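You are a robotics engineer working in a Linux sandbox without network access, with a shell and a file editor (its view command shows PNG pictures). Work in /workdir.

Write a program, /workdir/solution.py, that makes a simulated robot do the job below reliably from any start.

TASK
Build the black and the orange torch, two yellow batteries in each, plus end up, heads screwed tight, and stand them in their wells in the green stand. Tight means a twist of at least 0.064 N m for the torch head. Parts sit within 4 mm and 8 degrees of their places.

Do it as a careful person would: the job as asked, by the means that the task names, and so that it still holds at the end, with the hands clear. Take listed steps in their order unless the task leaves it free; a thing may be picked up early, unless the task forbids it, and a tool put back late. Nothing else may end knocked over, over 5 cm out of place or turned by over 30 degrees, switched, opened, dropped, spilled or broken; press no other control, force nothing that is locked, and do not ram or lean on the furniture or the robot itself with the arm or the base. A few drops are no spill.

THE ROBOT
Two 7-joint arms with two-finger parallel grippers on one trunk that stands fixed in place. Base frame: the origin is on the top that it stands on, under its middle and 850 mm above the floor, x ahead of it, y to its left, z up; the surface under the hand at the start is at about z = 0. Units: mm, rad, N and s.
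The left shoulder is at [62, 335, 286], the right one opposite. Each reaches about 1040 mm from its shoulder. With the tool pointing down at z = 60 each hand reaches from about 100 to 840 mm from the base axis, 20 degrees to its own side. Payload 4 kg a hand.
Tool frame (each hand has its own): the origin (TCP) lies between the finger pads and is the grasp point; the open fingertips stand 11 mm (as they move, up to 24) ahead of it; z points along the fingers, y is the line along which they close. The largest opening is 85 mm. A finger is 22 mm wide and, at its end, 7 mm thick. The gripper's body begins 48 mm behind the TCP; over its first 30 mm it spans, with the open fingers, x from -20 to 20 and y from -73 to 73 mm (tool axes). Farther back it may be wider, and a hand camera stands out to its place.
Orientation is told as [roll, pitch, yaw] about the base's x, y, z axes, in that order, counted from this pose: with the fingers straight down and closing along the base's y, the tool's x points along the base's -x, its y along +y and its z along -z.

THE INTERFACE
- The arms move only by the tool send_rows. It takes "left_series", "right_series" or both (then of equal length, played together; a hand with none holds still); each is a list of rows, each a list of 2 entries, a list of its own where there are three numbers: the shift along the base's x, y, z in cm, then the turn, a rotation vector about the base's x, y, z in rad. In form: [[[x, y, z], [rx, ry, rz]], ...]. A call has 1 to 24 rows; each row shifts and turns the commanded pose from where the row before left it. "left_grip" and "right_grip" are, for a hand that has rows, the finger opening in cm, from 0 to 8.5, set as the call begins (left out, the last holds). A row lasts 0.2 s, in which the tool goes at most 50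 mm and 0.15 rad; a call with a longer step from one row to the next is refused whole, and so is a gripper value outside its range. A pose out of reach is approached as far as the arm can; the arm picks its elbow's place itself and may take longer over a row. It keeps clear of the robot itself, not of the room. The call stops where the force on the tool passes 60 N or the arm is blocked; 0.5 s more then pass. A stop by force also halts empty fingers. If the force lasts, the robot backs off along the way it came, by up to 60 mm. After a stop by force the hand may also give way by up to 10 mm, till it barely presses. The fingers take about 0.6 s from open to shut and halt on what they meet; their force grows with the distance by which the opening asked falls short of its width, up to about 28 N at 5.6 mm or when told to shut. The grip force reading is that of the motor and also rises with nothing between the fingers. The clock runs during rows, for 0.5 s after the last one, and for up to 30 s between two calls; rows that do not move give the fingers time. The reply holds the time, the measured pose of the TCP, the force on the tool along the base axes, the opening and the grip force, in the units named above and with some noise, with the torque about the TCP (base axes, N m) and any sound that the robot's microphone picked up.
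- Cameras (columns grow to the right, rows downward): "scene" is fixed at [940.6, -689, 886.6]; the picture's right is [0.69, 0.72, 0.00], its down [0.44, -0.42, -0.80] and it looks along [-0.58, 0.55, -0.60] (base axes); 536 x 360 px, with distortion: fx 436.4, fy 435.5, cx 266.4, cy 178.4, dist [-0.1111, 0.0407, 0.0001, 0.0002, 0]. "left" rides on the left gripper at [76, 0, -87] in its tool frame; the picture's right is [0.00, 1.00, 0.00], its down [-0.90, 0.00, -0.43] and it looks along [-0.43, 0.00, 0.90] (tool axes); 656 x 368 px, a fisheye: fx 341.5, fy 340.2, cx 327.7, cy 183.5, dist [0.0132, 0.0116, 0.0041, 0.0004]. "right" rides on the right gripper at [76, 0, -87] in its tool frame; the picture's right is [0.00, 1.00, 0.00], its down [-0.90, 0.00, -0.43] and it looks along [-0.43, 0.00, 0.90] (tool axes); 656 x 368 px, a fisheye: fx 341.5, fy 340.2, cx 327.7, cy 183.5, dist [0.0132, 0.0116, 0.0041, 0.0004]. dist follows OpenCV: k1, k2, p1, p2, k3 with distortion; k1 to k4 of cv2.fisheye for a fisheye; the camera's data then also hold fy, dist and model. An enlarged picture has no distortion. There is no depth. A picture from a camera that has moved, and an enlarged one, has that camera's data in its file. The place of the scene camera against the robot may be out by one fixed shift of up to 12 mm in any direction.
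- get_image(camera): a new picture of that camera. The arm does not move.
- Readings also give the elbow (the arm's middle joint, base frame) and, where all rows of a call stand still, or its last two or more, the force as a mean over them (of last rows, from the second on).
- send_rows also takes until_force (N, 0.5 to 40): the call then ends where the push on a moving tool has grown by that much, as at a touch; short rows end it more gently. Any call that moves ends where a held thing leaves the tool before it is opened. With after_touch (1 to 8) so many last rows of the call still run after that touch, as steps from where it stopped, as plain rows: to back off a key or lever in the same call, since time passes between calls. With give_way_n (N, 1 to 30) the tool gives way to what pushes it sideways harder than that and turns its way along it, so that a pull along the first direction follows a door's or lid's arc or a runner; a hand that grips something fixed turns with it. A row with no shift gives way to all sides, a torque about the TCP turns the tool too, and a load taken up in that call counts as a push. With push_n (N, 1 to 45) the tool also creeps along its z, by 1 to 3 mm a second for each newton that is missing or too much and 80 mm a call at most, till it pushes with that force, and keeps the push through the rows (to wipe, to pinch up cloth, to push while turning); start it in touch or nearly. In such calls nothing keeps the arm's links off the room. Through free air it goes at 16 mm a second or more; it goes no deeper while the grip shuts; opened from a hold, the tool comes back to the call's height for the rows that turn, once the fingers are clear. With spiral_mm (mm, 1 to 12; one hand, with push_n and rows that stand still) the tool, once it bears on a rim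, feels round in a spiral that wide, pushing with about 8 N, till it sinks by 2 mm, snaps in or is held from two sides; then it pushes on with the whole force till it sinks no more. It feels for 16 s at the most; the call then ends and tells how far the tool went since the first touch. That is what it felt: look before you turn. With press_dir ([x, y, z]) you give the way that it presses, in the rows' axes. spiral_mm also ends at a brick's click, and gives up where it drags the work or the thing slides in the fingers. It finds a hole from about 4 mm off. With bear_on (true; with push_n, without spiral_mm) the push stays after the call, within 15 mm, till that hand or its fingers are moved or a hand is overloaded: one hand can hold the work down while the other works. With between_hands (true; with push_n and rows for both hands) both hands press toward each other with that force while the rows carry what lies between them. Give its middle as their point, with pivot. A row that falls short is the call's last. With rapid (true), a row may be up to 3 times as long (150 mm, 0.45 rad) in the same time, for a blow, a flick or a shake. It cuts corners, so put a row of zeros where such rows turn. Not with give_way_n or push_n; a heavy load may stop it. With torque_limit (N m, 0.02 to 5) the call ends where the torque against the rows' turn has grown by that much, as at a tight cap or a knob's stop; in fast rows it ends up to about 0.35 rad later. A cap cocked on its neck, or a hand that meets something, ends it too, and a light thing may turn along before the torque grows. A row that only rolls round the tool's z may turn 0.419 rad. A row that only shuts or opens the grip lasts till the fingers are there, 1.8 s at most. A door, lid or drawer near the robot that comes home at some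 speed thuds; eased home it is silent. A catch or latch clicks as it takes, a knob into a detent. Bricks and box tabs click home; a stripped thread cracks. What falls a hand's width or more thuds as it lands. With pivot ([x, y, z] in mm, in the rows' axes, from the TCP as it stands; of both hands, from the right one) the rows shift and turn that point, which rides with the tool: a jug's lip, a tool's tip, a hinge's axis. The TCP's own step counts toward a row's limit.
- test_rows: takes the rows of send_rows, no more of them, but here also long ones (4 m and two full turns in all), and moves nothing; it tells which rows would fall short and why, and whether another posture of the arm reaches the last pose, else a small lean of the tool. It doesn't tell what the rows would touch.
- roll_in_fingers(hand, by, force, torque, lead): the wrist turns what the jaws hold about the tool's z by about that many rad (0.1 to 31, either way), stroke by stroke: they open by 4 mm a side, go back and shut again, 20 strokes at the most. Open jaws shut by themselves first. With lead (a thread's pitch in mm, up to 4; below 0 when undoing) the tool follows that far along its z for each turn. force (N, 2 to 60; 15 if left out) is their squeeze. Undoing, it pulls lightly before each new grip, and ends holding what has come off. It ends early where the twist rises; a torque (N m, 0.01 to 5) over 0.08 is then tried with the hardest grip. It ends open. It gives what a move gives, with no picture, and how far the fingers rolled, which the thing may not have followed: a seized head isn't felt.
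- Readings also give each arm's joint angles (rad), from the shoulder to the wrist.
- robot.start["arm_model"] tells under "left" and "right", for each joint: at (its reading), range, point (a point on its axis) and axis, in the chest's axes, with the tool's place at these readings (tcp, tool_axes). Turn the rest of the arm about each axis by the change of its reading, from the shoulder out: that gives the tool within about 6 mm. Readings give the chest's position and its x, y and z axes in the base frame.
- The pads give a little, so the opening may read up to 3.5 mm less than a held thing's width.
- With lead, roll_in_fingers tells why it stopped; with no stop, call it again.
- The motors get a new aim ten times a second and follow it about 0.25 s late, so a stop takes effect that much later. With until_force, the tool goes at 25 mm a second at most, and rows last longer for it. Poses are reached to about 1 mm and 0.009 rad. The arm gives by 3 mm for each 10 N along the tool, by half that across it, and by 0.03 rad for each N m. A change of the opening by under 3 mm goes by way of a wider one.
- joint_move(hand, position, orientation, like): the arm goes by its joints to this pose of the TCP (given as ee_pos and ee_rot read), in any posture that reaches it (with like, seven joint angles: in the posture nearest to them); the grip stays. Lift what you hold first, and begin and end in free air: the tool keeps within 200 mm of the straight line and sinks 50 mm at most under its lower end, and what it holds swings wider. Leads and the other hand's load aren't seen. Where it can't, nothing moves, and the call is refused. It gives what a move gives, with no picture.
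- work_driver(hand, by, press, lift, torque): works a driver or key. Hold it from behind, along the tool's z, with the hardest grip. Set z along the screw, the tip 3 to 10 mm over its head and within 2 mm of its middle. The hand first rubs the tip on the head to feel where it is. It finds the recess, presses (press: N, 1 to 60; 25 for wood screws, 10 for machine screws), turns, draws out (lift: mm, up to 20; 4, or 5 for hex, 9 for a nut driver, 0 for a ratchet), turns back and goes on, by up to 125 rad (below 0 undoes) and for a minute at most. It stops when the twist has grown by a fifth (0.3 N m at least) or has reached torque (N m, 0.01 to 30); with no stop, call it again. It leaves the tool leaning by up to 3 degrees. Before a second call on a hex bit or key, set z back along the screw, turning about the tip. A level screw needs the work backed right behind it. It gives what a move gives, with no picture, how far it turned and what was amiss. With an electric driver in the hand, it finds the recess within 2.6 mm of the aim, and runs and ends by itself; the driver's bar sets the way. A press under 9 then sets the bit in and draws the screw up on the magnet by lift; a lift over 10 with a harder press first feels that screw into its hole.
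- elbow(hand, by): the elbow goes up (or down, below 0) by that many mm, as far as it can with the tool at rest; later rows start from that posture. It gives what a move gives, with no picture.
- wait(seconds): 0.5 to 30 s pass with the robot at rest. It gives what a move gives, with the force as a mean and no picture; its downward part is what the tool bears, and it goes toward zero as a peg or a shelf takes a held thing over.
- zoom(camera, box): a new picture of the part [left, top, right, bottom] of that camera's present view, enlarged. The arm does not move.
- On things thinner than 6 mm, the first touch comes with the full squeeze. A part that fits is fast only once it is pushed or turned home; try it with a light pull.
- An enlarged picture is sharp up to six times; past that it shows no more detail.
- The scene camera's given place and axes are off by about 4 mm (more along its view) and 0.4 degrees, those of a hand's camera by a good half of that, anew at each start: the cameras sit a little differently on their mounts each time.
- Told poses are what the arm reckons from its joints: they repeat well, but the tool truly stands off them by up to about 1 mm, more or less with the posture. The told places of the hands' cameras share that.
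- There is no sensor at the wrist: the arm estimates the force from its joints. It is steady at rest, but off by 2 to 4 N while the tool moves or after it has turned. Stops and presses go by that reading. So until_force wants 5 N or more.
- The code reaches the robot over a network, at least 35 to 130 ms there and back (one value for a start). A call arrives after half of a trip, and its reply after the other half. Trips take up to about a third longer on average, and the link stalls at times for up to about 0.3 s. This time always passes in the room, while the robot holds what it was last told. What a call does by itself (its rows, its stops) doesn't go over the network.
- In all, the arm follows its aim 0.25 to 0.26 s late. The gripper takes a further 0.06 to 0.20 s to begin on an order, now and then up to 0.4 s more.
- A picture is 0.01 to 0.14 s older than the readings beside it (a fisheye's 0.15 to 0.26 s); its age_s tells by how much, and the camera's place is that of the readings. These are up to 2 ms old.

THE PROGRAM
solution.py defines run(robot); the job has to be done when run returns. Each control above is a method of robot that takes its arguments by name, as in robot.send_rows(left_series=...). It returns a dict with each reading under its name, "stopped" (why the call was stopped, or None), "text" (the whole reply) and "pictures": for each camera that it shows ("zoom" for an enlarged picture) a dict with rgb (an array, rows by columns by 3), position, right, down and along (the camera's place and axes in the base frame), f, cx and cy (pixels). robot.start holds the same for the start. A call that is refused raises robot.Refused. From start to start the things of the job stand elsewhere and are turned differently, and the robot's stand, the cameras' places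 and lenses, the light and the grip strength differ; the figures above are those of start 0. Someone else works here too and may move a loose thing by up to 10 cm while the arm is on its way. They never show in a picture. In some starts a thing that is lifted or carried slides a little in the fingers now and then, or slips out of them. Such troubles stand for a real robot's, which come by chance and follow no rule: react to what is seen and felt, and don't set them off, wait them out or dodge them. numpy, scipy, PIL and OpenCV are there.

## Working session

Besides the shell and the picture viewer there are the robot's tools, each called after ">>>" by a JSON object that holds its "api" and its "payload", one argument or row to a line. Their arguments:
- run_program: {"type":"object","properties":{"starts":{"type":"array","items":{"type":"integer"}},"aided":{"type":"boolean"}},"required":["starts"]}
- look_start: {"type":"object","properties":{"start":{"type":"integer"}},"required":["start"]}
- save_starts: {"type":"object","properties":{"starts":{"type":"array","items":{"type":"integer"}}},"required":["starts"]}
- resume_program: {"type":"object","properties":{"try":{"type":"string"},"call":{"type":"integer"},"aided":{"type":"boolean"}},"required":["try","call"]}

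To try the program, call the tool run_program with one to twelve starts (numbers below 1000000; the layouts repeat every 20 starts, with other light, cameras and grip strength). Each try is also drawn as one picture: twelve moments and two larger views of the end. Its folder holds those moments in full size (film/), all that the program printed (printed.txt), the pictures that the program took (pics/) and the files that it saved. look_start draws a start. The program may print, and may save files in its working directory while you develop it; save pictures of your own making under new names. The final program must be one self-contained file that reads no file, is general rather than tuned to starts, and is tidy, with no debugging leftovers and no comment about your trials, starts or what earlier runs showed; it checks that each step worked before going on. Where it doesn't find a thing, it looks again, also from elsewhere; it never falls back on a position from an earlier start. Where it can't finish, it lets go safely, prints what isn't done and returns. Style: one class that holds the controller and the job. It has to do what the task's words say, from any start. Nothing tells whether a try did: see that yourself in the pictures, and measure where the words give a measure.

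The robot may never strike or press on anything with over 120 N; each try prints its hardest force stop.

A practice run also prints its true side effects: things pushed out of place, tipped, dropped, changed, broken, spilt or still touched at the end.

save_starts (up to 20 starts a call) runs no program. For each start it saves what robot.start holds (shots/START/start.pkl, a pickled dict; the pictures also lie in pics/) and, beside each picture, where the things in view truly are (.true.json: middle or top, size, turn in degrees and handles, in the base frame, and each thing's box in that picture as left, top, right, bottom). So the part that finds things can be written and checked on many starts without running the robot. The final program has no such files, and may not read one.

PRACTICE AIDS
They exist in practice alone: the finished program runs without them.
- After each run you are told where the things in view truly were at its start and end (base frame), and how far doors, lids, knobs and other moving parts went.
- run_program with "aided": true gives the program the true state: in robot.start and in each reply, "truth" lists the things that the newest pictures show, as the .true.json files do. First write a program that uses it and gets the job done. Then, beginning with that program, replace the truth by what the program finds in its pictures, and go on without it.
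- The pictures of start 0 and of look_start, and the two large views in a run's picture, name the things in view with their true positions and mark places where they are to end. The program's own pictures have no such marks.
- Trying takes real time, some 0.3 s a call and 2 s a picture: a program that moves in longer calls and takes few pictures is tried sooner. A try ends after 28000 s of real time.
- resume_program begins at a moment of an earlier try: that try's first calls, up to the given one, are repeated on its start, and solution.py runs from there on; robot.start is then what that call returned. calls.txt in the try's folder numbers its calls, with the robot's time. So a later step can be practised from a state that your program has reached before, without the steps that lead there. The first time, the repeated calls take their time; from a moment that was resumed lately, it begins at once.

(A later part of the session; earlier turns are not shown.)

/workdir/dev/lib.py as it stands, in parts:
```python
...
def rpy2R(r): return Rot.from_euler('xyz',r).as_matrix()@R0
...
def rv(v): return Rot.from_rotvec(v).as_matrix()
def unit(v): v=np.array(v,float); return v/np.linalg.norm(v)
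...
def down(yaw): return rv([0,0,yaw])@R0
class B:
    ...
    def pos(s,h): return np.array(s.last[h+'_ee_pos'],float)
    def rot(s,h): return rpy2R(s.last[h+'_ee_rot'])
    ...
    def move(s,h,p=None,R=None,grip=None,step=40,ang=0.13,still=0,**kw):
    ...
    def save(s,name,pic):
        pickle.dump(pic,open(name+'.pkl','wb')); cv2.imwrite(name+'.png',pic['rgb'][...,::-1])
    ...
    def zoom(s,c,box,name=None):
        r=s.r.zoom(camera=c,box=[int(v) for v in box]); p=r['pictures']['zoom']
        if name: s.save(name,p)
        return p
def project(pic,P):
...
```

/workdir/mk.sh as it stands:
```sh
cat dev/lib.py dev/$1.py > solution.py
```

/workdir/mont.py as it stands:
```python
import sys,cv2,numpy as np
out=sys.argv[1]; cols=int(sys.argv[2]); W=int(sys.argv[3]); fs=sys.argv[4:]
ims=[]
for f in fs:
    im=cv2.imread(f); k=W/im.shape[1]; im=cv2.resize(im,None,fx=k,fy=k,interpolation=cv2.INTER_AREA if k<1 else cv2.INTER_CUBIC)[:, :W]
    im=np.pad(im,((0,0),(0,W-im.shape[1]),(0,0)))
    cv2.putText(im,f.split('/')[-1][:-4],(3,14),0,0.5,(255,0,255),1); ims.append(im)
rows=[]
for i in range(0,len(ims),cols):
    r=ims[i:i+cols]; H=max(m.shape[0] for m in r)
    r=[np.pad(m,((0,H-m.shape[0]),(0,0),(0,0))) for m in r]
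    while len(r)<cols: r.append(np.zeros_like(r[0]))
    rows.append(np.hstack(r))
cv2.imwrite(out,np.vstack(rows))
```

View /workdir/v/a.png

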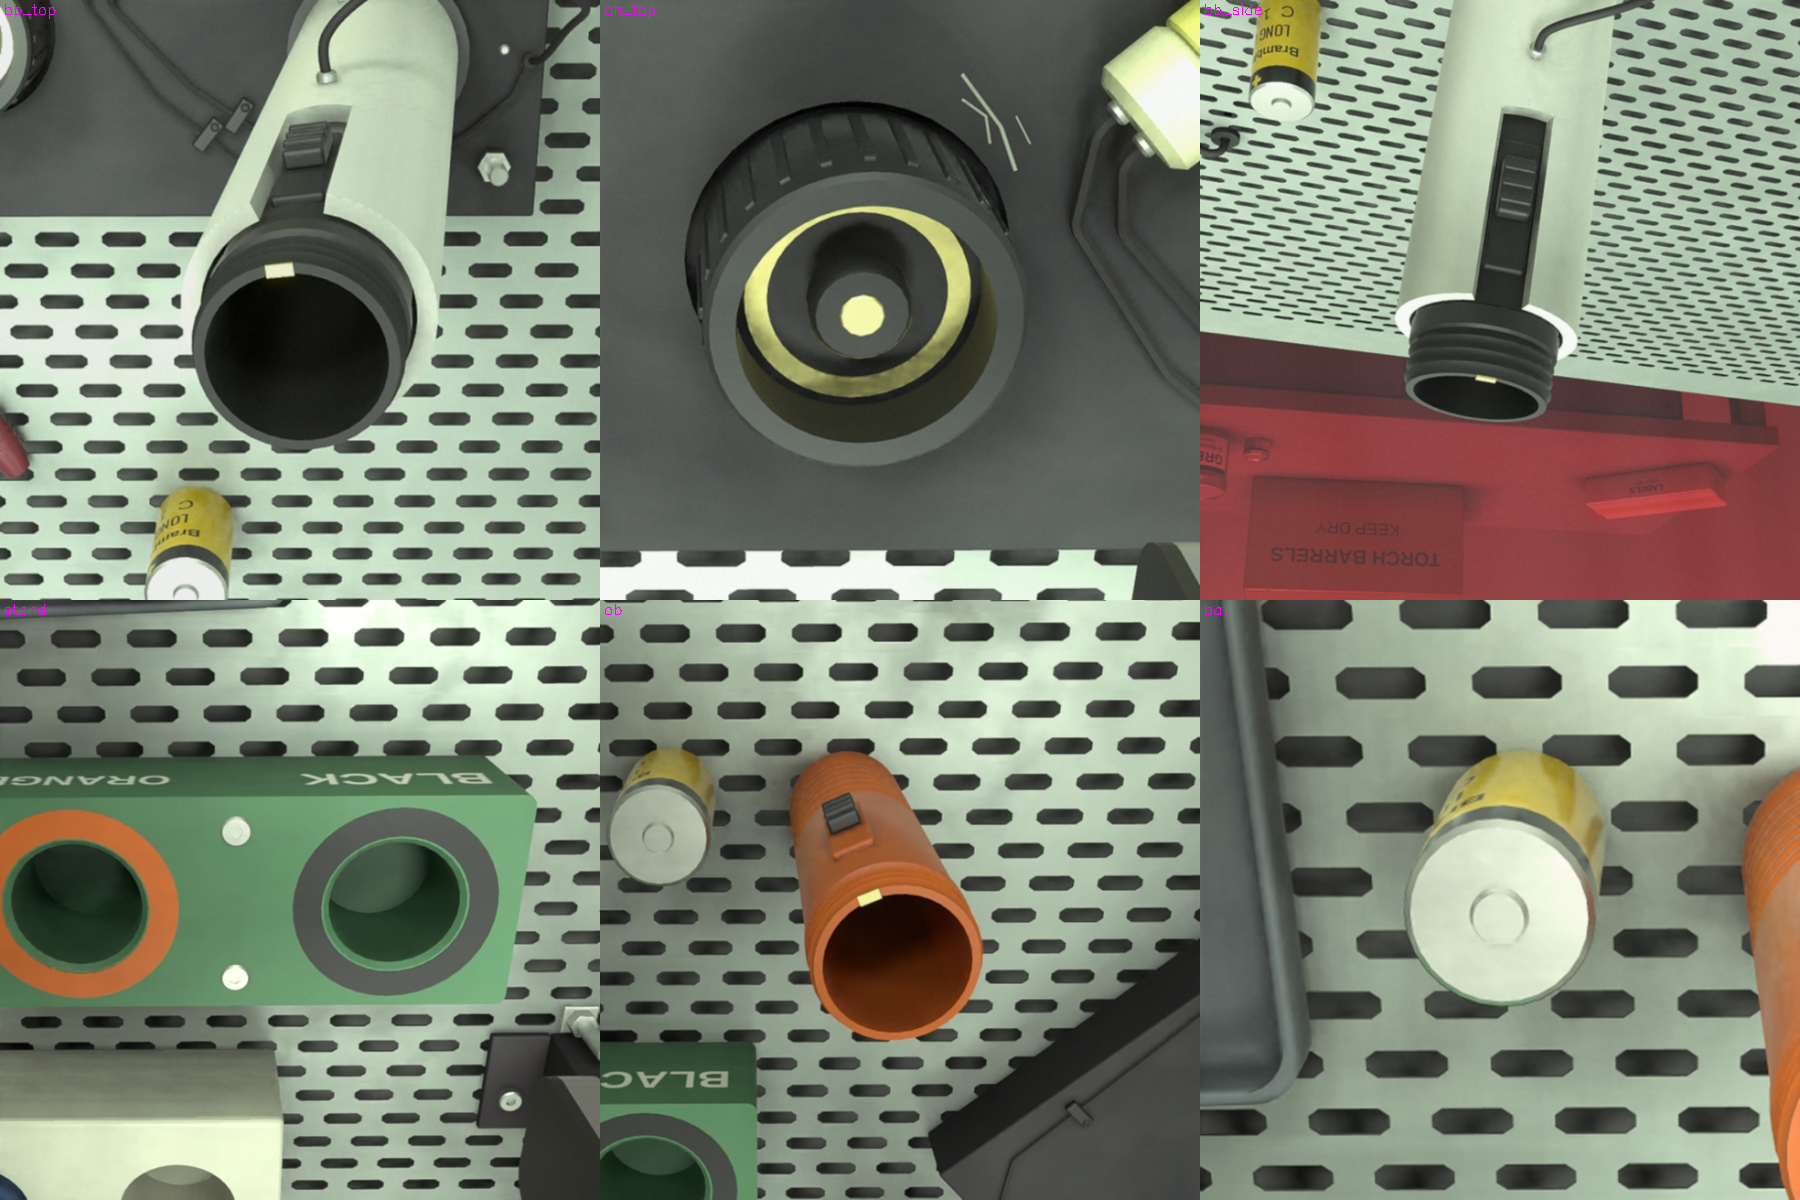

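View /workdir/v/b.png

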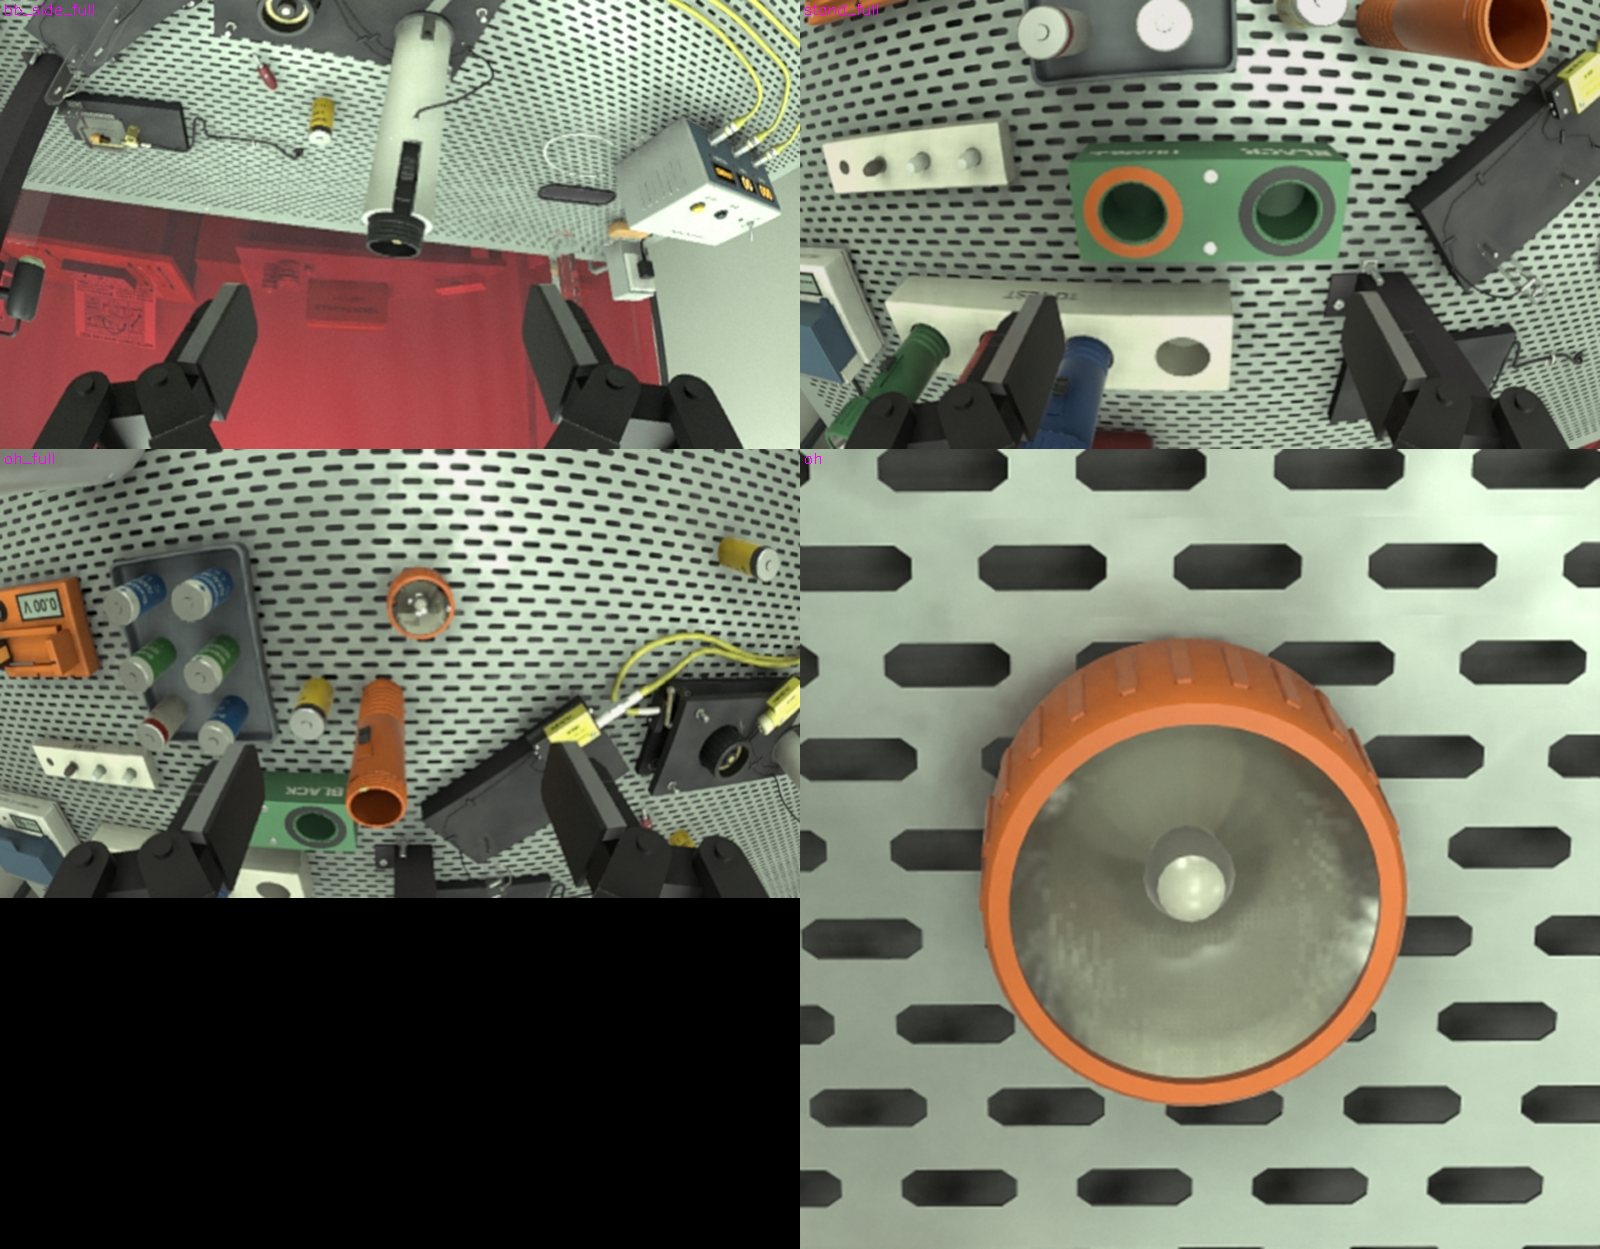

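```bash
cd /workdir; python3 - <<'E'
import pickle,numpy as np
exec(open('dev/lib.py').read())
for s in range(20):
    st=pickle.load(open(f'shots/{s}/start.pkl','rb'))
    o=[]
    for h in ['left','right']:
        p=st['pictures'][h]; R=rpy2R(st[h+'_ee_rot'])
        o.append(f"{np.round(R.T@(p['position']-st[h+'_ee_pos']),1)} {np.round(R.T@p['along'],3)} f{p['f']} {p['rgb'].shape} {p['model']} q7={st[h+'_joint angles'][6]}")
    print(s,*o, st['pictures']['scene']['rgb'].shape, st['pictures']['scene']['f'])
E
cat > dev/e2.py <<'E'
def run(robot):
    b=B(robot)
    def zoomat(h,P,mm,name):
        R=b.rot(h); c=b.pos(h)+R@[76,0,-87]
        pic=dict(robot.start['pictures'][h]); pic.update(position=c,right=R@[0,1,0],down=R@[-.902,0,-.431],along=R@[-.431,0,.902])
        u,v=project(pic,P)[0]; half=max(55,341*mm/np.linalg.norm(c-P))
        z=b.zoom(h,[max(0,u-half),max(0,v-half),min(656,u+half),min(368,v+half)])
        z['tcp']=b.pos(h); z['R']=b.rot(h); z['q']=b.last[h+'_joint angles']; b.save(name,z)
    def tour(h,P,name,mm,yaws,hs):
        for i,y in enumerate(yaws):
            for j,dz in enumerate(hs if i%2==0 else hs[::-1]):
                b.move(h,np.array(P)+[0,0,dz],down(y),still=1); zoomat(h,np.array(P,float),mm,f'{name}_{h[0]}_{i}_{dz}')
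    b.move('left',[342,262,330])
    tour('left',[342,262,222],'bb',26,[0.2,1.7,3.2,4.7],[110,40])
    b.move('left',[323,177,330],down(3.2)); b.move('left',[323,177,330],down(1.57))
    tour('left',[323,177,66],'bh',28,[1.57],[150,50])
    b.move('left',[323,177,330]); b.move('left',[157,161,330]);
    tour('left',[157,161,50],'bat',22,[1.57,3.0,4.5],[130,40])
    b.move('left',[200,300,350])
    b.move('right',[287,-150,362])
    tour('right',[287,-124,122],'ob',26,[0,1.5,3.0,4.5],[110,40])
    b.move('right',[207,-97,240]);
    tour('right',[207,-97,30],'oh',28,[4.5,3.0,1.5,0],[200,120])
    b.move('right',[380,-250,240])
    tour('right',[392,-255,40],'wo',32,[0,0.8],[200,120])
    tour('right',[385,-180,40],'wb',32,[0.5],[200,120])
E
sh mk.sh e2
```

```text
0 [ 74.5   1.  -85.7] [-0.432 -0.002  0.902] f341.5 (368, 656, 3) fisheye q7=2.416 [ 75.9  -0.5 -86.7] [-0.431 -0.002  0.902] f341.5 (368, 656, 3) fisheye q7=2.494 (360, 536, 3) 436.4
1 [ 77.5  -0.3 -85.6] [-0.429  0.     0.903] f341.5 (368, 656, 3) fisheye q7=2.4 [ 75.3   0.6 -86.3] [-0.429  0.     0.903] f341.5 (368, 656, 3) fisheye q7=2.489 (360, 536, 3) 363.6
2 [ 75.2   1.8 -85.8] [-0.431 -0.     0.902] f341.5 (368, 656, 3) fisheye q7=2.372 [ 75.7  -0.5 -86.5] [-0.431 -0.     0.902] f341.5 (368, 656, 3) fisheye q7=-2.45 (360, 536, 3) 311.2
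3 [ 74.3  -0.7 -85.7] [-0.43  -0.     0.903] f341.5 (368, 656, 3) fisheye q7=2.365 [ 76.5   0.2 -86.5] [-0.43  -0.     0.903] f341.5 (368, 656, 3) fisheye q7=2.445 (360, 536, 3) 393.3
4 [ 74.2   0.4 -85.9] [-0.432 -0.     0.902] f341.5 (368, 656, 3) fisheye q7=2.468 [ 76.3  -0.6 -86.3] [-0.433 -0.     0.902] f341.5 (368, 656, 3) fisheye q7=2.66 (360, 536, 3) 436.4
5 [ 74.8   1.2 -85.8] [-0.43  -0.     0.903] f341.5 (368, 656, 3) fisheye q7=2.653 [ 75.8  -0.5 -86.6] [-0.43  -0.     0.903] f341.5 (368, 656, 3) fisheye q7=2.452 (360, 536, 3) 367.2
6 [ 76.8   0.6 -86.2] [-0.43  -0.001  0.903] f341.5 (368, 656, 3) fisheye q7=2.611 [ 75.    0.3 -86.5] [-0.431 -0.002  0.902] f341.5 (368, 656, 3) fisheye q7=2.457 (360, 536, 3) 436.4
7 [ 75.5   1.7 -85.6] [-0.431 -0.001  0.902] f341.5 (368, 656, 3) fisheye q7=2.484 [ 75.5  -0.9 -86.5] [-0.429 -0.002  0.903] f341.5 (368, 656, 3) fisheye q7=2.517 (360, 536, 3) 436.4
8 [ 77.   -0.3 -85.8] [-0.43   0.001  0.903] f341.5 (368, 656, 3) fisheye q7=-2.601 [ 75.1   0.2 -86.5] [-0.43   0.001  0.903] f341.5 (368, 656, 3) fisheye q7=2.346 (360, 536, 3) 409.4
9 [ 74.2  -1.1 -85.4] [-0.431  0.002  0.902] f341.5 (368, 656, 3) fisheye q7=2.492 [ 76.6   0.  -86.4] [-0.431  0.002  0.902] f341.5 (368, 656, 3) fisheye q7=2.417 (360, 536, 3) 396.3
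10 [ 76.6  -1.4 -85.6] [-0.43  -0.     0.903] f341.5 (368, 656, 3) fisheye q7=2.644 [ 75.7   0.9 -86.2] [-0.43   0.     0.903] f341.5 (368, 656, 3) fisheye q7=2.47 (360, 536, 3) 348.3
11 [ 76.    0.9 -86.3] [-0.431  0.001  0.902] f341.5 (368, 656, 3) fisheye q7=2.592 [ 75.1  -0.7 -86.9] [-0.431  0.002  0.902] f341.5 (368, 656, 3) fisheye q7=2.384 (360, 536, 3) 436.4
12 [ 73.6   0.3 -85.3] [-0.429 -0.001  0.903] f341.5 (368, 656, 3) fisheye q7=2.409 [ 76.4  -0.5 -86.4] [-0.43  -0.     0.903] f341.5 (368, 656, 3) fisheye q7=2.48 (360, 536, 3) 337.5
13 [ 74.6   0.8 -85.7] [-0.43  -0.001  0.903] f341.5 (368, 656, 3) fisheye q7=2.632 [ 76.2  -0.6 -86.6] [-0.43  -0.002  0.903] f341.5 (368, 656, 3) fisheye q7=2.473 (360, 536, 3) 348.0
14 [ 76.2   1.2 -86.1] [-0.429 -0.001  0.903] f341.5 (368, 656, 3) fisheye q7=2.658 [ 73.8  -0.3 -83.8] [-0.429 -0.     0.903] f341.5 (368, 656, 3) fisheye q7=2.442 (360, 536, 3) 324.0
15 [ 75.    1.5 -85.4] [-0.43   0.     0.903] f341.5 (368, 656, 3) fisheye q7=2.37 [ 75.7  -0.9 -86.4] [-0.43  -0.001  0.903] f341.5 (368, 656, 3) fisheye q7=2.44 (360, 536, 3) 436.4
16 [ 75.4   1.3 -85.5] [-0.43  -0.001  0.903] f341.5 (368, 656, 3) fisheye q7=2.48 [ 75.7  -0.9 -86.5] [-0.429 -0.001  0.903] f341.5 (368, 656, 3) fisheye q7=-2.51 (360, 536, 3) 374.5
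17 [ 74.9   0.3 -85.9] [-0.433 -0.     0.901] f341.5 (368, 656, 3) fisheye q7=2.375 [ 76.   -0.4 -86.7] [-0.432 -0.001  0.902] f341.5 (368, 656, 3) fisheye q7=2.297 (360, 536, 3) 436.4
18 [ 74.1  -0.1 -85.5] [-0.428  0.001  0.904] f341.5 (368, 656, 3) fisheye q7=2.505 [ 76.7   0.1 -86.4] [-0.428  0.     0.904] f341.5 (368, 656, 3) fisheye q7=2.438 (360, 536, 3) 368.4
19 [ 77.4   0.3 -86.1] [-0.429  0.     0.903] f341.5 (368, 656, 3) fisheye q7=2.47 [ 74.7   0.2 -86.6] [-0.43   0.001  0.903] f341.5 (368, 656, 3) fisheye q7=2.534 (360, 536, 3) 334.6
```

>>> {"api": "run_program", "payload": {
  "starts": [0]
}}

```text
start 0: the program ran to its end; ended at 85 s after 85 calls; force stops 0; side effects: none; picture: runs/004_start0/film.png
truly, at the start (base frame, mm): torch barrel middle [338.0, 270.0, 162.0], turned -81.0 degrees; long life battery middle [493.0, 229.0, 25.0], turned -31.0 degrees; long life battery middle [284.0, -174.0, 25.0], turned -2.0 degrees; torch barrel middle [287.0, -124.0, 61.0], turned -67.0 degrees; long life battery middle [71.0, -133.0, 25.0], turned 52.0 degrees; long life battery middle [157.0, 161.0, 25.0], turned 106.0 degrees; torch head middle [323.0, 177.0, 51.0], turned -90.0 degrees; torch head middle [207.0, -97.0, 15.0], turned -87.0 degrees; inspection lamp switch middle [475.0, -98.0, 441.0], turned to -18.0 degrees (shut -18.0, open 18.0); black torch switch middle [320.0, 265.0, 181.0], slid to -0.0 (shut 0.0, open 7.0); torch head middle [500.0, -308.0, 135.0], turned -82.0 degrees; optical fibre middle [350.0, 48.0, 60.0]; torch head middle [500.0, -373.0, 135.0], turned -102.0 degrees; blue torch switch middle [481.0, -310.0, 87.0], slid to 0.0 (shut 0.0, open 7.0); optical fibre middle [372.0, 274.0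, 97.0]; limit switch roller lever middle [293.0, 115.0, 26.0], turned to -0.0 degrees (shut 0.0, open 9.0)
truly, at the end (base frame, mm): torch barrel middle [338.0, 270.0, 162.0], turned -81.0 degrees; long life battery middle [493.0, 229.0, 25.0], turned -31.0 degrees; long life battery middle [284.0, -174.0, 25.0], turned -2.0 degrees; torch barrel middle [287.0, -124.0, 61.0], turned -67.0 degrees; long life battery middle [71.0, -133.0, 25.0], turned 52.0 degrees; long life battery middle [157.0, 161.0, 25.0], turned 106.0 degrees; torch head middle [323.0, 177.0, 51.0], turned -90.0 degrees; torch head middle [207.0, -97.0, 15.0], turned -87.0 degrees; orange torch switch middle [270.0, -132.0, 79.0], slid to 0.0 (shut 0.0, open 7.0); alkaline battery middle [297.0, -246.0, 29.0], turned -40.0 degrees; torch head middle [500.0, -308.0, 135.0], turned -82.0 degrees; optical fibre middle [439.0, -48.0, 56.0]; blue torch switch middle [481.0, -310.0, 87.0], slid to 0.0 (shut 0.0, open 7.0); torch middle [499.0, -308.0, 69.0], turned -82.0 degrees; zinc carbon battery middle [297.0, -303.0, 29.0], turned -15.0 degrees; rechargeable battery middle [245.0, -244.0, 29.0], turned -90.0 degrees
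truly, parts that move: inspection lamp switch turns from -18 (shut) to 18 (open) degrees: -18 at the start, -18 to -18 on the way, -18 at the end; black torch switch slides from 0 (shut) to 7 (open) mm: -0 at the start, -0 to -0 on the way, -0 at the end; blue torch switch slides from 0 (shut) to 7 (open) mm: 0 at the start, 0 to 0 on the way, 0 at the end; limit switch roller lever turns from 0 (shut) to 9 (open) degrees: -0 at the start, -0 to -0 on the way, -0 at the end; sprung fixture plate slides from 0 (shut) to 4 (open) mm: -0 at the start, -0 to -0 on the way, -0 at the end; black torch tail spring slides from 0 (shut) to 4 (open) mm: -0 at the start, -0 to -0 on the way, -0 at the end; orange torch switch slides from 0 (shut) to 7 (open) mm: 0 at the start, 0 to 0 on the way, 0 at the end; red torch switch slides from 0 (shut) to 7 (open) mm: 0 at the start, 0 to 0 on the way, 0 at the end
 0.1 stop None
move right t 59.0 p [284.9, -123.7, 230.4] r [-0.005, 0.0, 2.199] F [1.3, -2.0, 0.0] M [0.28, 0.43, 0.04] w 85.1 g 0.0 stop None
move right t 59.8 p [284.1, -124.1, 230.3] r [-0.007, 0.0, 2.208] F [2.5, -1.0, 0.8] M [0.4, 0.48, -0.14] w 85.1 g 0.2 stop None
move right t 60.9 p [282.6, -124.1, 230.2] r [-0.005, 0.0, 2.208] F [2.1, -1.5, 0.9] M [0.26, 0.4, 0.06] w 85.1 g 0.0 stop None
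move right t 62.1 p [207.3, -96.8, 240.4] r [-0.011, 0.004, 2.213] F [2.5, -3.1, 0.4] M [0.7, 0.41, -0.06] w 85.1 g 0.1 stop None
move right t 63.5 p [205.9, -97.5, 237.2] r [-0.005, 0.004, 2.574] F [3.1, -1.8, 1.7] M [0.38, 0.66, -0.08] w 85.1 g 0.0 stop None
move right t 64.3 p [205.2, -97.6, 237.6] r [-0.005, 0.005, 2.583] F [1.3, -1.0, 1.0] M [0.33, 0.46, -0.07] w 85.1 g 0.1 stop None
move right t 65.2 p [203.5, -97.6, 234.1] r [-0.012, 0.007, 2.592] F [2.7, -2.0, 2.9] M [0.37, 0.6, 0.04] w 85.1 g 0.1 stop None
move right t 66.1 p [203.6, -97.6, 234.3] r [-0.012, 0.007, 2.59] F [1.9, -1.3, 2.7] M [0.3, 0.45, -0.02] w 85.1 g 0.0 stop None
move right t 68.7 p [206.9, -97.3, 229.8] r [-0.002, -0.004, 1.508] F [-0.1, -0.8, 0.3] M [0.16, 0.18, -0.03] w 85.1 g 0.1 stop None
move right t 69.9 p [206.6, -97.5, 149.8] r [0.004, 0.002, 1.501] F [1.5, -2.0, -0.6] M [0.36, 0.41, -0.04] w 85.1 g 0.0 stop None
move right t 73.2 p [206.7, -96.6, 149.5] r [-0.002, -0.002, -0.003] F [0.1, -0.1, 0.5] M [-0.14, 0.29, 0.0] w 85.1 g 0.2 stop None
move right t 74.6 p [206.6, -97.6, 229.5] r [-0.002, -0.002, -0.002] F [0.5, -1.5, 0.6] M [0.03, 0.21, -0.01] w 85.1 g 0.1 stop None
move right t 76.5 p [380.7, -249.7, 240.1] r [0.002, 0.003, 0.0] F [-1.3, -0.3, 0.4] M [-0.26, 0.0, 0.0] w 85.1 g 0.0 stop None
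move right t 77.4 p [391.9, -255.0, 240.0] r [-0.002, 0.0, -0.002] F [-1.6, 0.0, 1.3] M [-0.11, 0.03, -0.08] w 85.1 g 0.1 stop None
move right t 78.8 p [391.7, -255.4, 160.1] r [-0.002, -0.002, -0.002] F [-2.7, -0.7, -0.2] M [-0.01, -0.33, 0.14] w 85.1 g 0.0 stop None
move right t 81.1 p [392.3, -254.4, 160.6] r [0.007, 0.0, 0.803] F [0.3, -0.9, 0.6] M [0.16, 0.09, 0.22] w 85.1 g 0.1 stop None
move right t 82.3 p [391.5, -255.2, 239.9] r [-0.001, 0.0, 0.801] F [0.4, 0.5, -0.5] M [-0.08, 0.2, -0.13] w 85.1 g 0.1 stop None
move right t 83.8 p [385.2, -179.2, 239.6] r [-0.005, -0.005, 0.499] F [-0.9, -1.7, 0.5] M [0.22, -0.11, 0.13] w 85.1 g 0.1 stop None
move right t 85.0 p [384.5, -180.3, 160.2] r [0.002, 0.007, 0.499] F [-0.1, -2.0, 0.7] M [0.31, 0.05, 0.25] w 85.1 g 0.0 stop None
```

```bash
cd /workdir; cut -c1-110 runs/004_start0/printed.txt | head -40; python3 mont.py v/a.png 6 300 $(ls runs/004_start0/*_[lr]_*.png)
```

```text
move left t 1.7 p [341.5, 262.3, 329.9] r [-0.002, -0.001, 0.0] F [0.1, -1.1, 0.1] M [0.11, -0.02, -0.14] w 85
move left t 2.9 p [341.6, 261.8, 331.8] r [0.002, 0.0, 0.199] F [-0.4, -1.1, 0.0] M [0.27, -0.01, -0.12] w 85.
move left t 4.1 p [342.8, 262.2, 262.2] r [0.0, 0.0, 0.197] F [-1.4, -1.4, 1.9] M [0.25, -0.08, 0.03] w 85.1 g
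move left t 7.4 p [341.6, 262.2, 261.9] r [0.002, 0.0, 1.707] F [-0.4, -2.1, 1.7] M [0.36, -0.24, -0.16] w 85.
move left t 8.6 p [341.5, 261.4, 332.5] r [-0.002, 0.0, 1.697] F [0.7, -1.0, 1.6] M [0.14, -0.1, -0.08] w 85.1
move left t 11.8 p [342.0, 262.7, 332.9] r [0.003, -0.002, -3.084] F [1.5, -1.6, 1.7] M [0.28, 0.13, -0.18] w 
move left t 13.1 p [341.9, 262.6, 262.5] r [-0.003, 0.0, -3.084] F [2.2, -1.2, 3.1] M [0.21, 0.2, -0.09] w 85.
move left t 16.3 p [341.7, 261.3, 261.6] r [0.004, 0.002, -1.583] F [1.1, -0.8, 1.4] M [0.24, -0.01, 0.02] w 8
move left t 17.6 p [341.9, 261.8, 332.8] r [-0.003, 0.0, -1.585] F [0.0, -2.1, 1.5] M [0.31, 0.01, -0.07] w 85
move left t 20.6 p [323.0, 175.9, 329.5] r [-0.007, 0.0, -3.079] F [0.2, -1.0, 2.3] M [0.2, 0.08, -0.18] w 85.
move left t 23.8 p [322.8, 178.1, 330.2] r [0.004, 0.0, 1.573] F [0.4, -0.6, 0.3] M [0.18, 0.04, -0.15] w 85.1
move left t 25.1 p [323.2, 176.7, 215.4] r [0.005, 0.003, 1.568] F [0.6, -1.4, 3.0] M [0.25, -0.01, -0.07] w 8
move left t 26.5 p [322.6, 176.5, 116.3] r [-0.002, -0.004, 1.567] F [1.5, -0.2, 2.6] M [0.02, 0.14, -0.19] w 
move left t 28.5 p [322.9, 177.5, 329.9] r [-0.005, -0.002, 1.567] F [1.5, -1.0, 0.8] M [0.04, 0.14, -0.15] w 
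move left t 30.2 p [157.1, 161.7, 329.9] r [-0.005, -0.004, 1.567] F [-0.2, -1.6, 2.0] M [0.48, -0.15, -0.11] 
move left t 31.8 p [157.2, 160.3, 180.2] r [0.003, 0.0, 1.578] F [1.2, -0.7, 1.5] M [0.15, 0.15, 0.01] w 85.1 
move left t 33.8 p [158.1, 160.6, 108.6] r [-0.002, 0.002, 1.571] F [0.7, -0.2, 1.6] M [0.02, -0.03, -0.13] w 
move left t 36.3 p [157.9, 158.9, 100.2] r [0.002, -0.005, 2.283] F [1.6, -0.2, 2.7] M [0.17, 0.11, 0.01] w 85
move left t 38.5 p [157.0, 160.7, 180.1] r [-0.002, -0.003, 2.999] F [0.6, -1.8, 2.3] M [0.36, -0.08, -0.25] w
move left t 41.7 p [157.3, 160.4, 179.8] r [0.002, 0.0, -1.784] F [0.4, -1.5, 1.3] M [0.31, 0.0, -0.19] w 85.1
move left t 45.4 p [157.5, 159.3, 101.8] r [-0.007, 0.005, -1.784] F [0.7, -0.6, 2.0] M [0.08, 0.03, -0.08] w 
move left t 47.6 p [200.1, 300.1, 349.6] r [-0.006, 0.002, -1.784] F [1.0, -1.3, 1.9] M [0.25, 0.11, -0.07] w 
move right t 49.0 p [286.4, -150.1, 361.2] r [-0.002, -0.004, -0.002] F [0.0, 0.0, 0.5] M [0.28, -0.07, -0.1] 
move right t 50.5 p [287.4, -124.4, 232.7] r [-0.002, 0.002, 0.0] F [-0.7, -1.3, 0.8] M [0.11, -0.05, 0.29] w 
move right t 51.8 p [287.2, -123.8, 162.4] r [0.0, 0.002, 0.0] F [-1.5, -0.6, -0.4] M [0.1, -0.1, 0.32] w 85.1
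move right t 55.0 p [287.5, -123.6, 162.5] r [0.007, 0.0, 1.499] F [0.8, -0.6, 2.0] M [-0.01, 0.37, 0.04] w 85
move right t 56.3 p [287.1, -123.8, 231.7] r [-0.002, 0.001, 1.499] F [0.7, -1.2, 1.2] M [0.12, 0.29, 0.02] w 
move right t 58.1 p [286.1, -124.2, 231.6] r [-0.007, -0.003, 2.199] F [2.1, -1.9, 0.6] M [0.12, 0.65, -0.09] 
move right t 59.0 p [284.9, -123.7, 230.4] r [-0.005, 0.0, 2.199] F [1.3, -2.0, 0.0] M [0.28, 0.43, 0.04] w 85
move right t 59.8 p [284.1, -124.1, 230.3] r [-0.007, 0.0, 2.208] F [2.5, -1.0, 0.8] M [0.4, 0.48, -0.14] w 85
move right t 60.9 p [282.6, -124.1, 230.2] r [-0.005, 0.0, 2.208] F [2.1, -1.5, 0.9] M [0.26, 0.4, 0.06] w 85.
move right t 62.1 p [207.3, -96.8, 240.4] r [-0.011, 0.004, 2.213] F [2.5, -3.1, 0.4] M [0.7, 0.41, -0.06] w 8
move right t 63.5 p [205.9, -97.5, 237.2] r [-0.005, 0.004, 2.574] F [3.1, -1.8, 1.7] M [0.38, 0.66, -0.08] w 
move right t 64.3 p [205.2, -97.6, 237.6] r [-0.005, 0.005, 2.583] F [1.3, -1.0, 1.0] M [0.33, 0.46, -0.07] w 
move right t 65.2 p [203.5, -97.6, 234.1] r [-0.012, 0.007, 2.592] F [2.7, -2.0, 2.9] M [0.37, 0.6, 0.04] w 85
move right t 66.1 p [203.6, -97.6, 234.3] r [-0.012, 0.007, 2.59] F [1.9, -1.3, 2.7] M [0.3, 0.45, -0.02] w 85
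move right t 68.7 p [206.9, -97.3, 229.8] r [-0.002, -0.004, 1.508] F [-0.1, -0.8, 0.3] M [0.16, 0.18, -0.03] 
move right t 69.9 p [206.6, -97.5, 149.8] r [0.004, 0.002, 1.501] F [1.5, -2.0, -0.6] M [0.36, 0.41, -0.04] w 
move right t 73.2 p [206.7, -96.6, 149.5] r [-0.002, -0.002, -0.003] F [0.1, -0.1, 0.5] M [-0.14, 0.29, 0.0] w
move right t 74.6 p [206.6, -97.6, 229.5] r [-0.002, -0.002, -0.002] F [0.5, -1.5, 0.6] M [0.03, 0.21, -0.01] 
```

View /workdir/v/a.png

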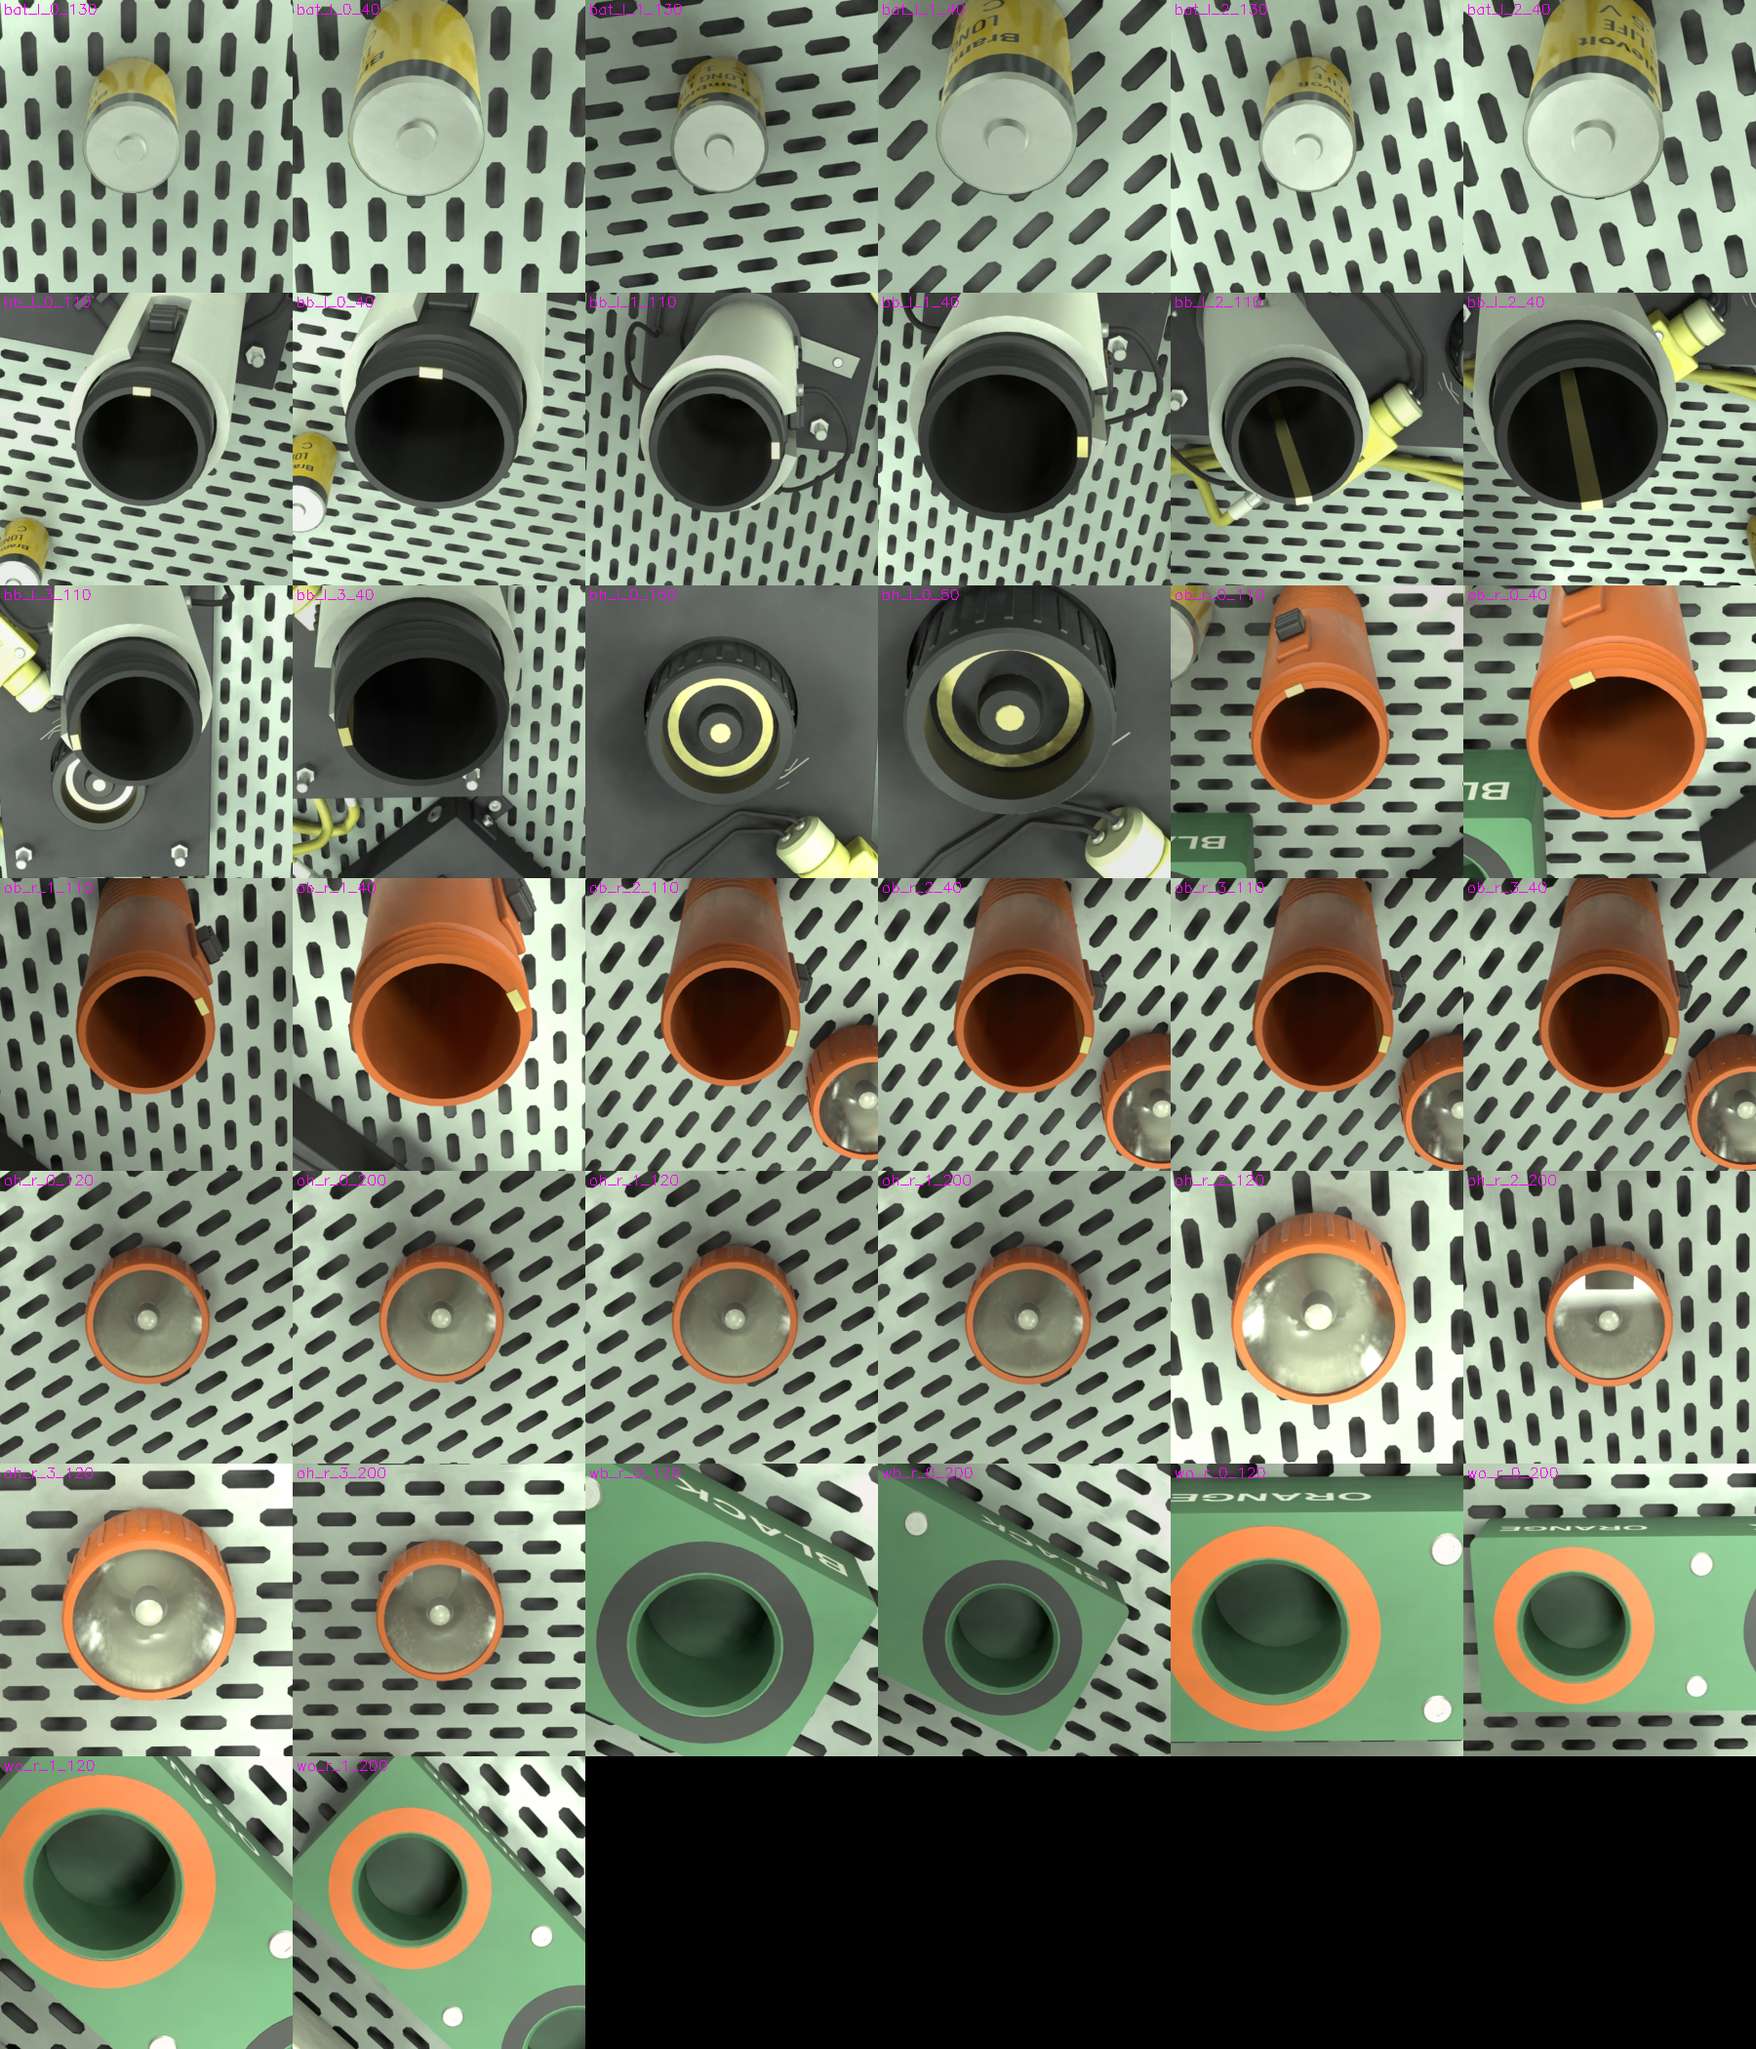

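```bash
cd /workdir; cat > dev/cal.py <<'E'
import glob,sys
exec(open('dev/lib.py').read())
from scipy.optimize import least_squares
from scipy.ndimage import map_coordinates, gaussian_filter
def L(f): return pickle.load(open(f,'rb'))
def basis(a):
    a=unit(a); u=unit(np.cross([0,1,0],a)) if abs(a[1])<.9 else unit(np.cross([1,0,0],a)); return u,np.cross(a,u)
def corr(pic,c):
    M=np.column_stack([pic['right'],pic['down'],pic['along']]); M=Rot.from_matrix(M).as_matrix()
    M2=M@rv(c[3:]); q=dict(pic); q.update(position=pic['position']+M@c[:3],right=M2[:,0],down=M2[:,1],along=M2[:,2]); return q
def rays(pic,uv):
    return np.outer((uv[:,0]-pic['cx'])/pic['f'],pic['right'])+np.outer((uv[:,1]-pic['cy'])/pic['f'],pic['down'])+pic['along']
def polar(pic,C,A,rs,n=180,sig=1.2):
    u,v=basis(A); t=np.arange(n)*2*np.pi/n; d=np.outer(np.cos(t),u)+np.outer(np.sin(t),v)
    P=C+d[:,None,:]*rs[None,:,None]; uv=project(pic,P.reshape(-1,3)).reshape(n,-1,2).astype(np.float32)
    im=cv2.GaussianBlur(np.sqrt(pic['rgb'].astype(np.float32))*16,(0,0),sig)
    return cv2.remap(im,uv[...,0],uv[...,1],cv2.INTER_LINEAR,borderMode=cv2.BORDER_REPLICATE),uv
def edges(pic,C,A,r,w):
    rs=r+np.arange(-w,w+1e-6,0.04); s,uv=polar(pic,C,A,rs)
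    g=np.linalg.norm(np.gradient(s,axis=1),axis=2); k=g.argmax(1); ok=(k>0)&(k<len(rs)-1)
    return uv[np.arange(len(k)),k][ok].astype(float)
def resid(pic,uv,C,A,r):
    d=rays(pic,uv); t=((C-pic['position'])@A)/(d@A); return np.linalg.norm(pic['position']+d*t[:,None]-C,axis=1)-r
def coarse(pic,C,A,rl,rng=6):
    u,v=basis(A); best=None
    g=np.arange(-36,36.01,.15); X,Y=np.meshgrid(g,g); P=C+X[...,None]*u+Y[...,None]*v
    uv=project(pic,P.reshape(-1,3)).reshape(len(g),len(g),2).astype(np.float32)
    im=cv2.remap(cv2.GaussianBlur(np.sqrt(pic['rgb'].astype(np.float32))*16,(0,0),1.2),uv[...,0],uv[...,1],cv2.INTER_LINEAR,borderMode=cv2.BORDER_REPLICATE)
    gx,gy=np.gradient(im,axis=1),np.gradient(im,axis=0); xx,xy,yy=(gx*gx).sum(2),(gx*gy).sum(2),(gy*gy).sum(2); m=np.sqrt(xx+yy)+1e-6
    w=np.minimum(m,4)/m**2; c2,s2=(xx-yy)*w,2*xy*w
    S=0
    for r in rl:
        k=np.arange(-r-1.5,r+1.51,.15); k=k-k.mean(); KX,KY=np.meshgrid(k,k); RR=np.hypot(KX,KY)+1e-6; ring=np.exp(-((RR-r)/.35)**2/2)
        S=S+cv2.filter2D(c2,-1,(ring*(KX**2-KY**2)/RR**2).astype(np.float32))+cv2.filter2D(s2,-1,(ring*2*KX*KY/RR**2).astype(np.float32))
    S[np.hypot(X,Y)>rng]=-1e9; i=np.unravel_index(S.argmax(),S.shape); return P[i]
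if __name__=='__main__':
    d='runs/004_start0/'
    ims=[]
    for f,C,A,rl,rng in [('bb_l_0_110',[342.3,262.5,222],[.07,-.12,.99],[14,15.8],5),('bh_l_0_150',[323,177,66],[0,0,1],[16.7,20.3],5),('bat_l_0_130',[157,161,48.5],[0,0,1],[12.7],5),('ob_r_0_110',[287,-124,122],[0,0,1],[14,15.8],5),('oh_r_3_120',[207,-97,30],[0,0,1],[19.2,21.3],5),('wo_r_1_120',[390,-265,40],[0,0,1],[19.5,28],12),('wb_r_0_120',[385,-182,40],[0,0,1],[19.5,28],12)]:
        pic=L(d+f+'.pkl'); A=unit(A); C=coarse(pic,np.array(C,float),A,rl,rng); print(f,C.round(1),pic['q'])
        rs=np.arange(0,32,.025); s,_=polar(pic,C,A,rs,n=140); s=np.clip(s,0,255).astype(np.uint8).copy()
        for r in range(0,32): cv2.line(s,(r*40,0),(r*40,5),(255,0,0)); cv2.putText(s,str(r),(r*40+2,14),0,.35,(255,0,0))
        ims.append(s[...,::-1])
    cv2.imwrite('v/a.png',np.vstack(ims))
    for f in ['bat_l_0_40','ob_r_2_110']: print(f,L(d+f+'.pkl')['q'])
E
python3 dev/cal.py
```

```text
bb_l_0_110 [344.8 260.7 221.6] [0.112, -0.04, -0.115, 1.819, -0.003, 1.363, 2.716]
bh_l_0_150 [327.9 176.7  66. ] [0.283, 0.124, -0.262, 2.058, 0.033, 0.969, 1.014]
bat_l_0_130 [161.9 160.8  48.5] [0.374, -0.077, -0.609, 2.389, -0.066, 0.819, 0.628]
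ob_r_0_110 [ 289.7 -124.5  122. ] [-0.161, 0.204, -1.03, 2.0, 0.202, 1.047, 2.18]
oh_r_3_120 [208.8 -97.9  30. ] [0.01, 0.866, -1.663, 2.239, 0.942, 1.22, 0.969]
wo_r_1_120 [ 396.  -267.3   40. ] [-0.593, 1.272, -1.916, 2.039, 1.14, 1.724, 2.412]
wb_r_0_120 [ 396.4 -183.4   40. ] [-0.422, 1.093, -1.717, 1.984, 1.07, 1.506, 2.059]
bat_l_0_40 [0.124, 0.332, -1.112, 2.531, 0.607, 0.541, -0.178]
ob_r_2_110 [0.033, 1.332, -2.272, 2.014, 1.0, 2.051, 3.063]
```

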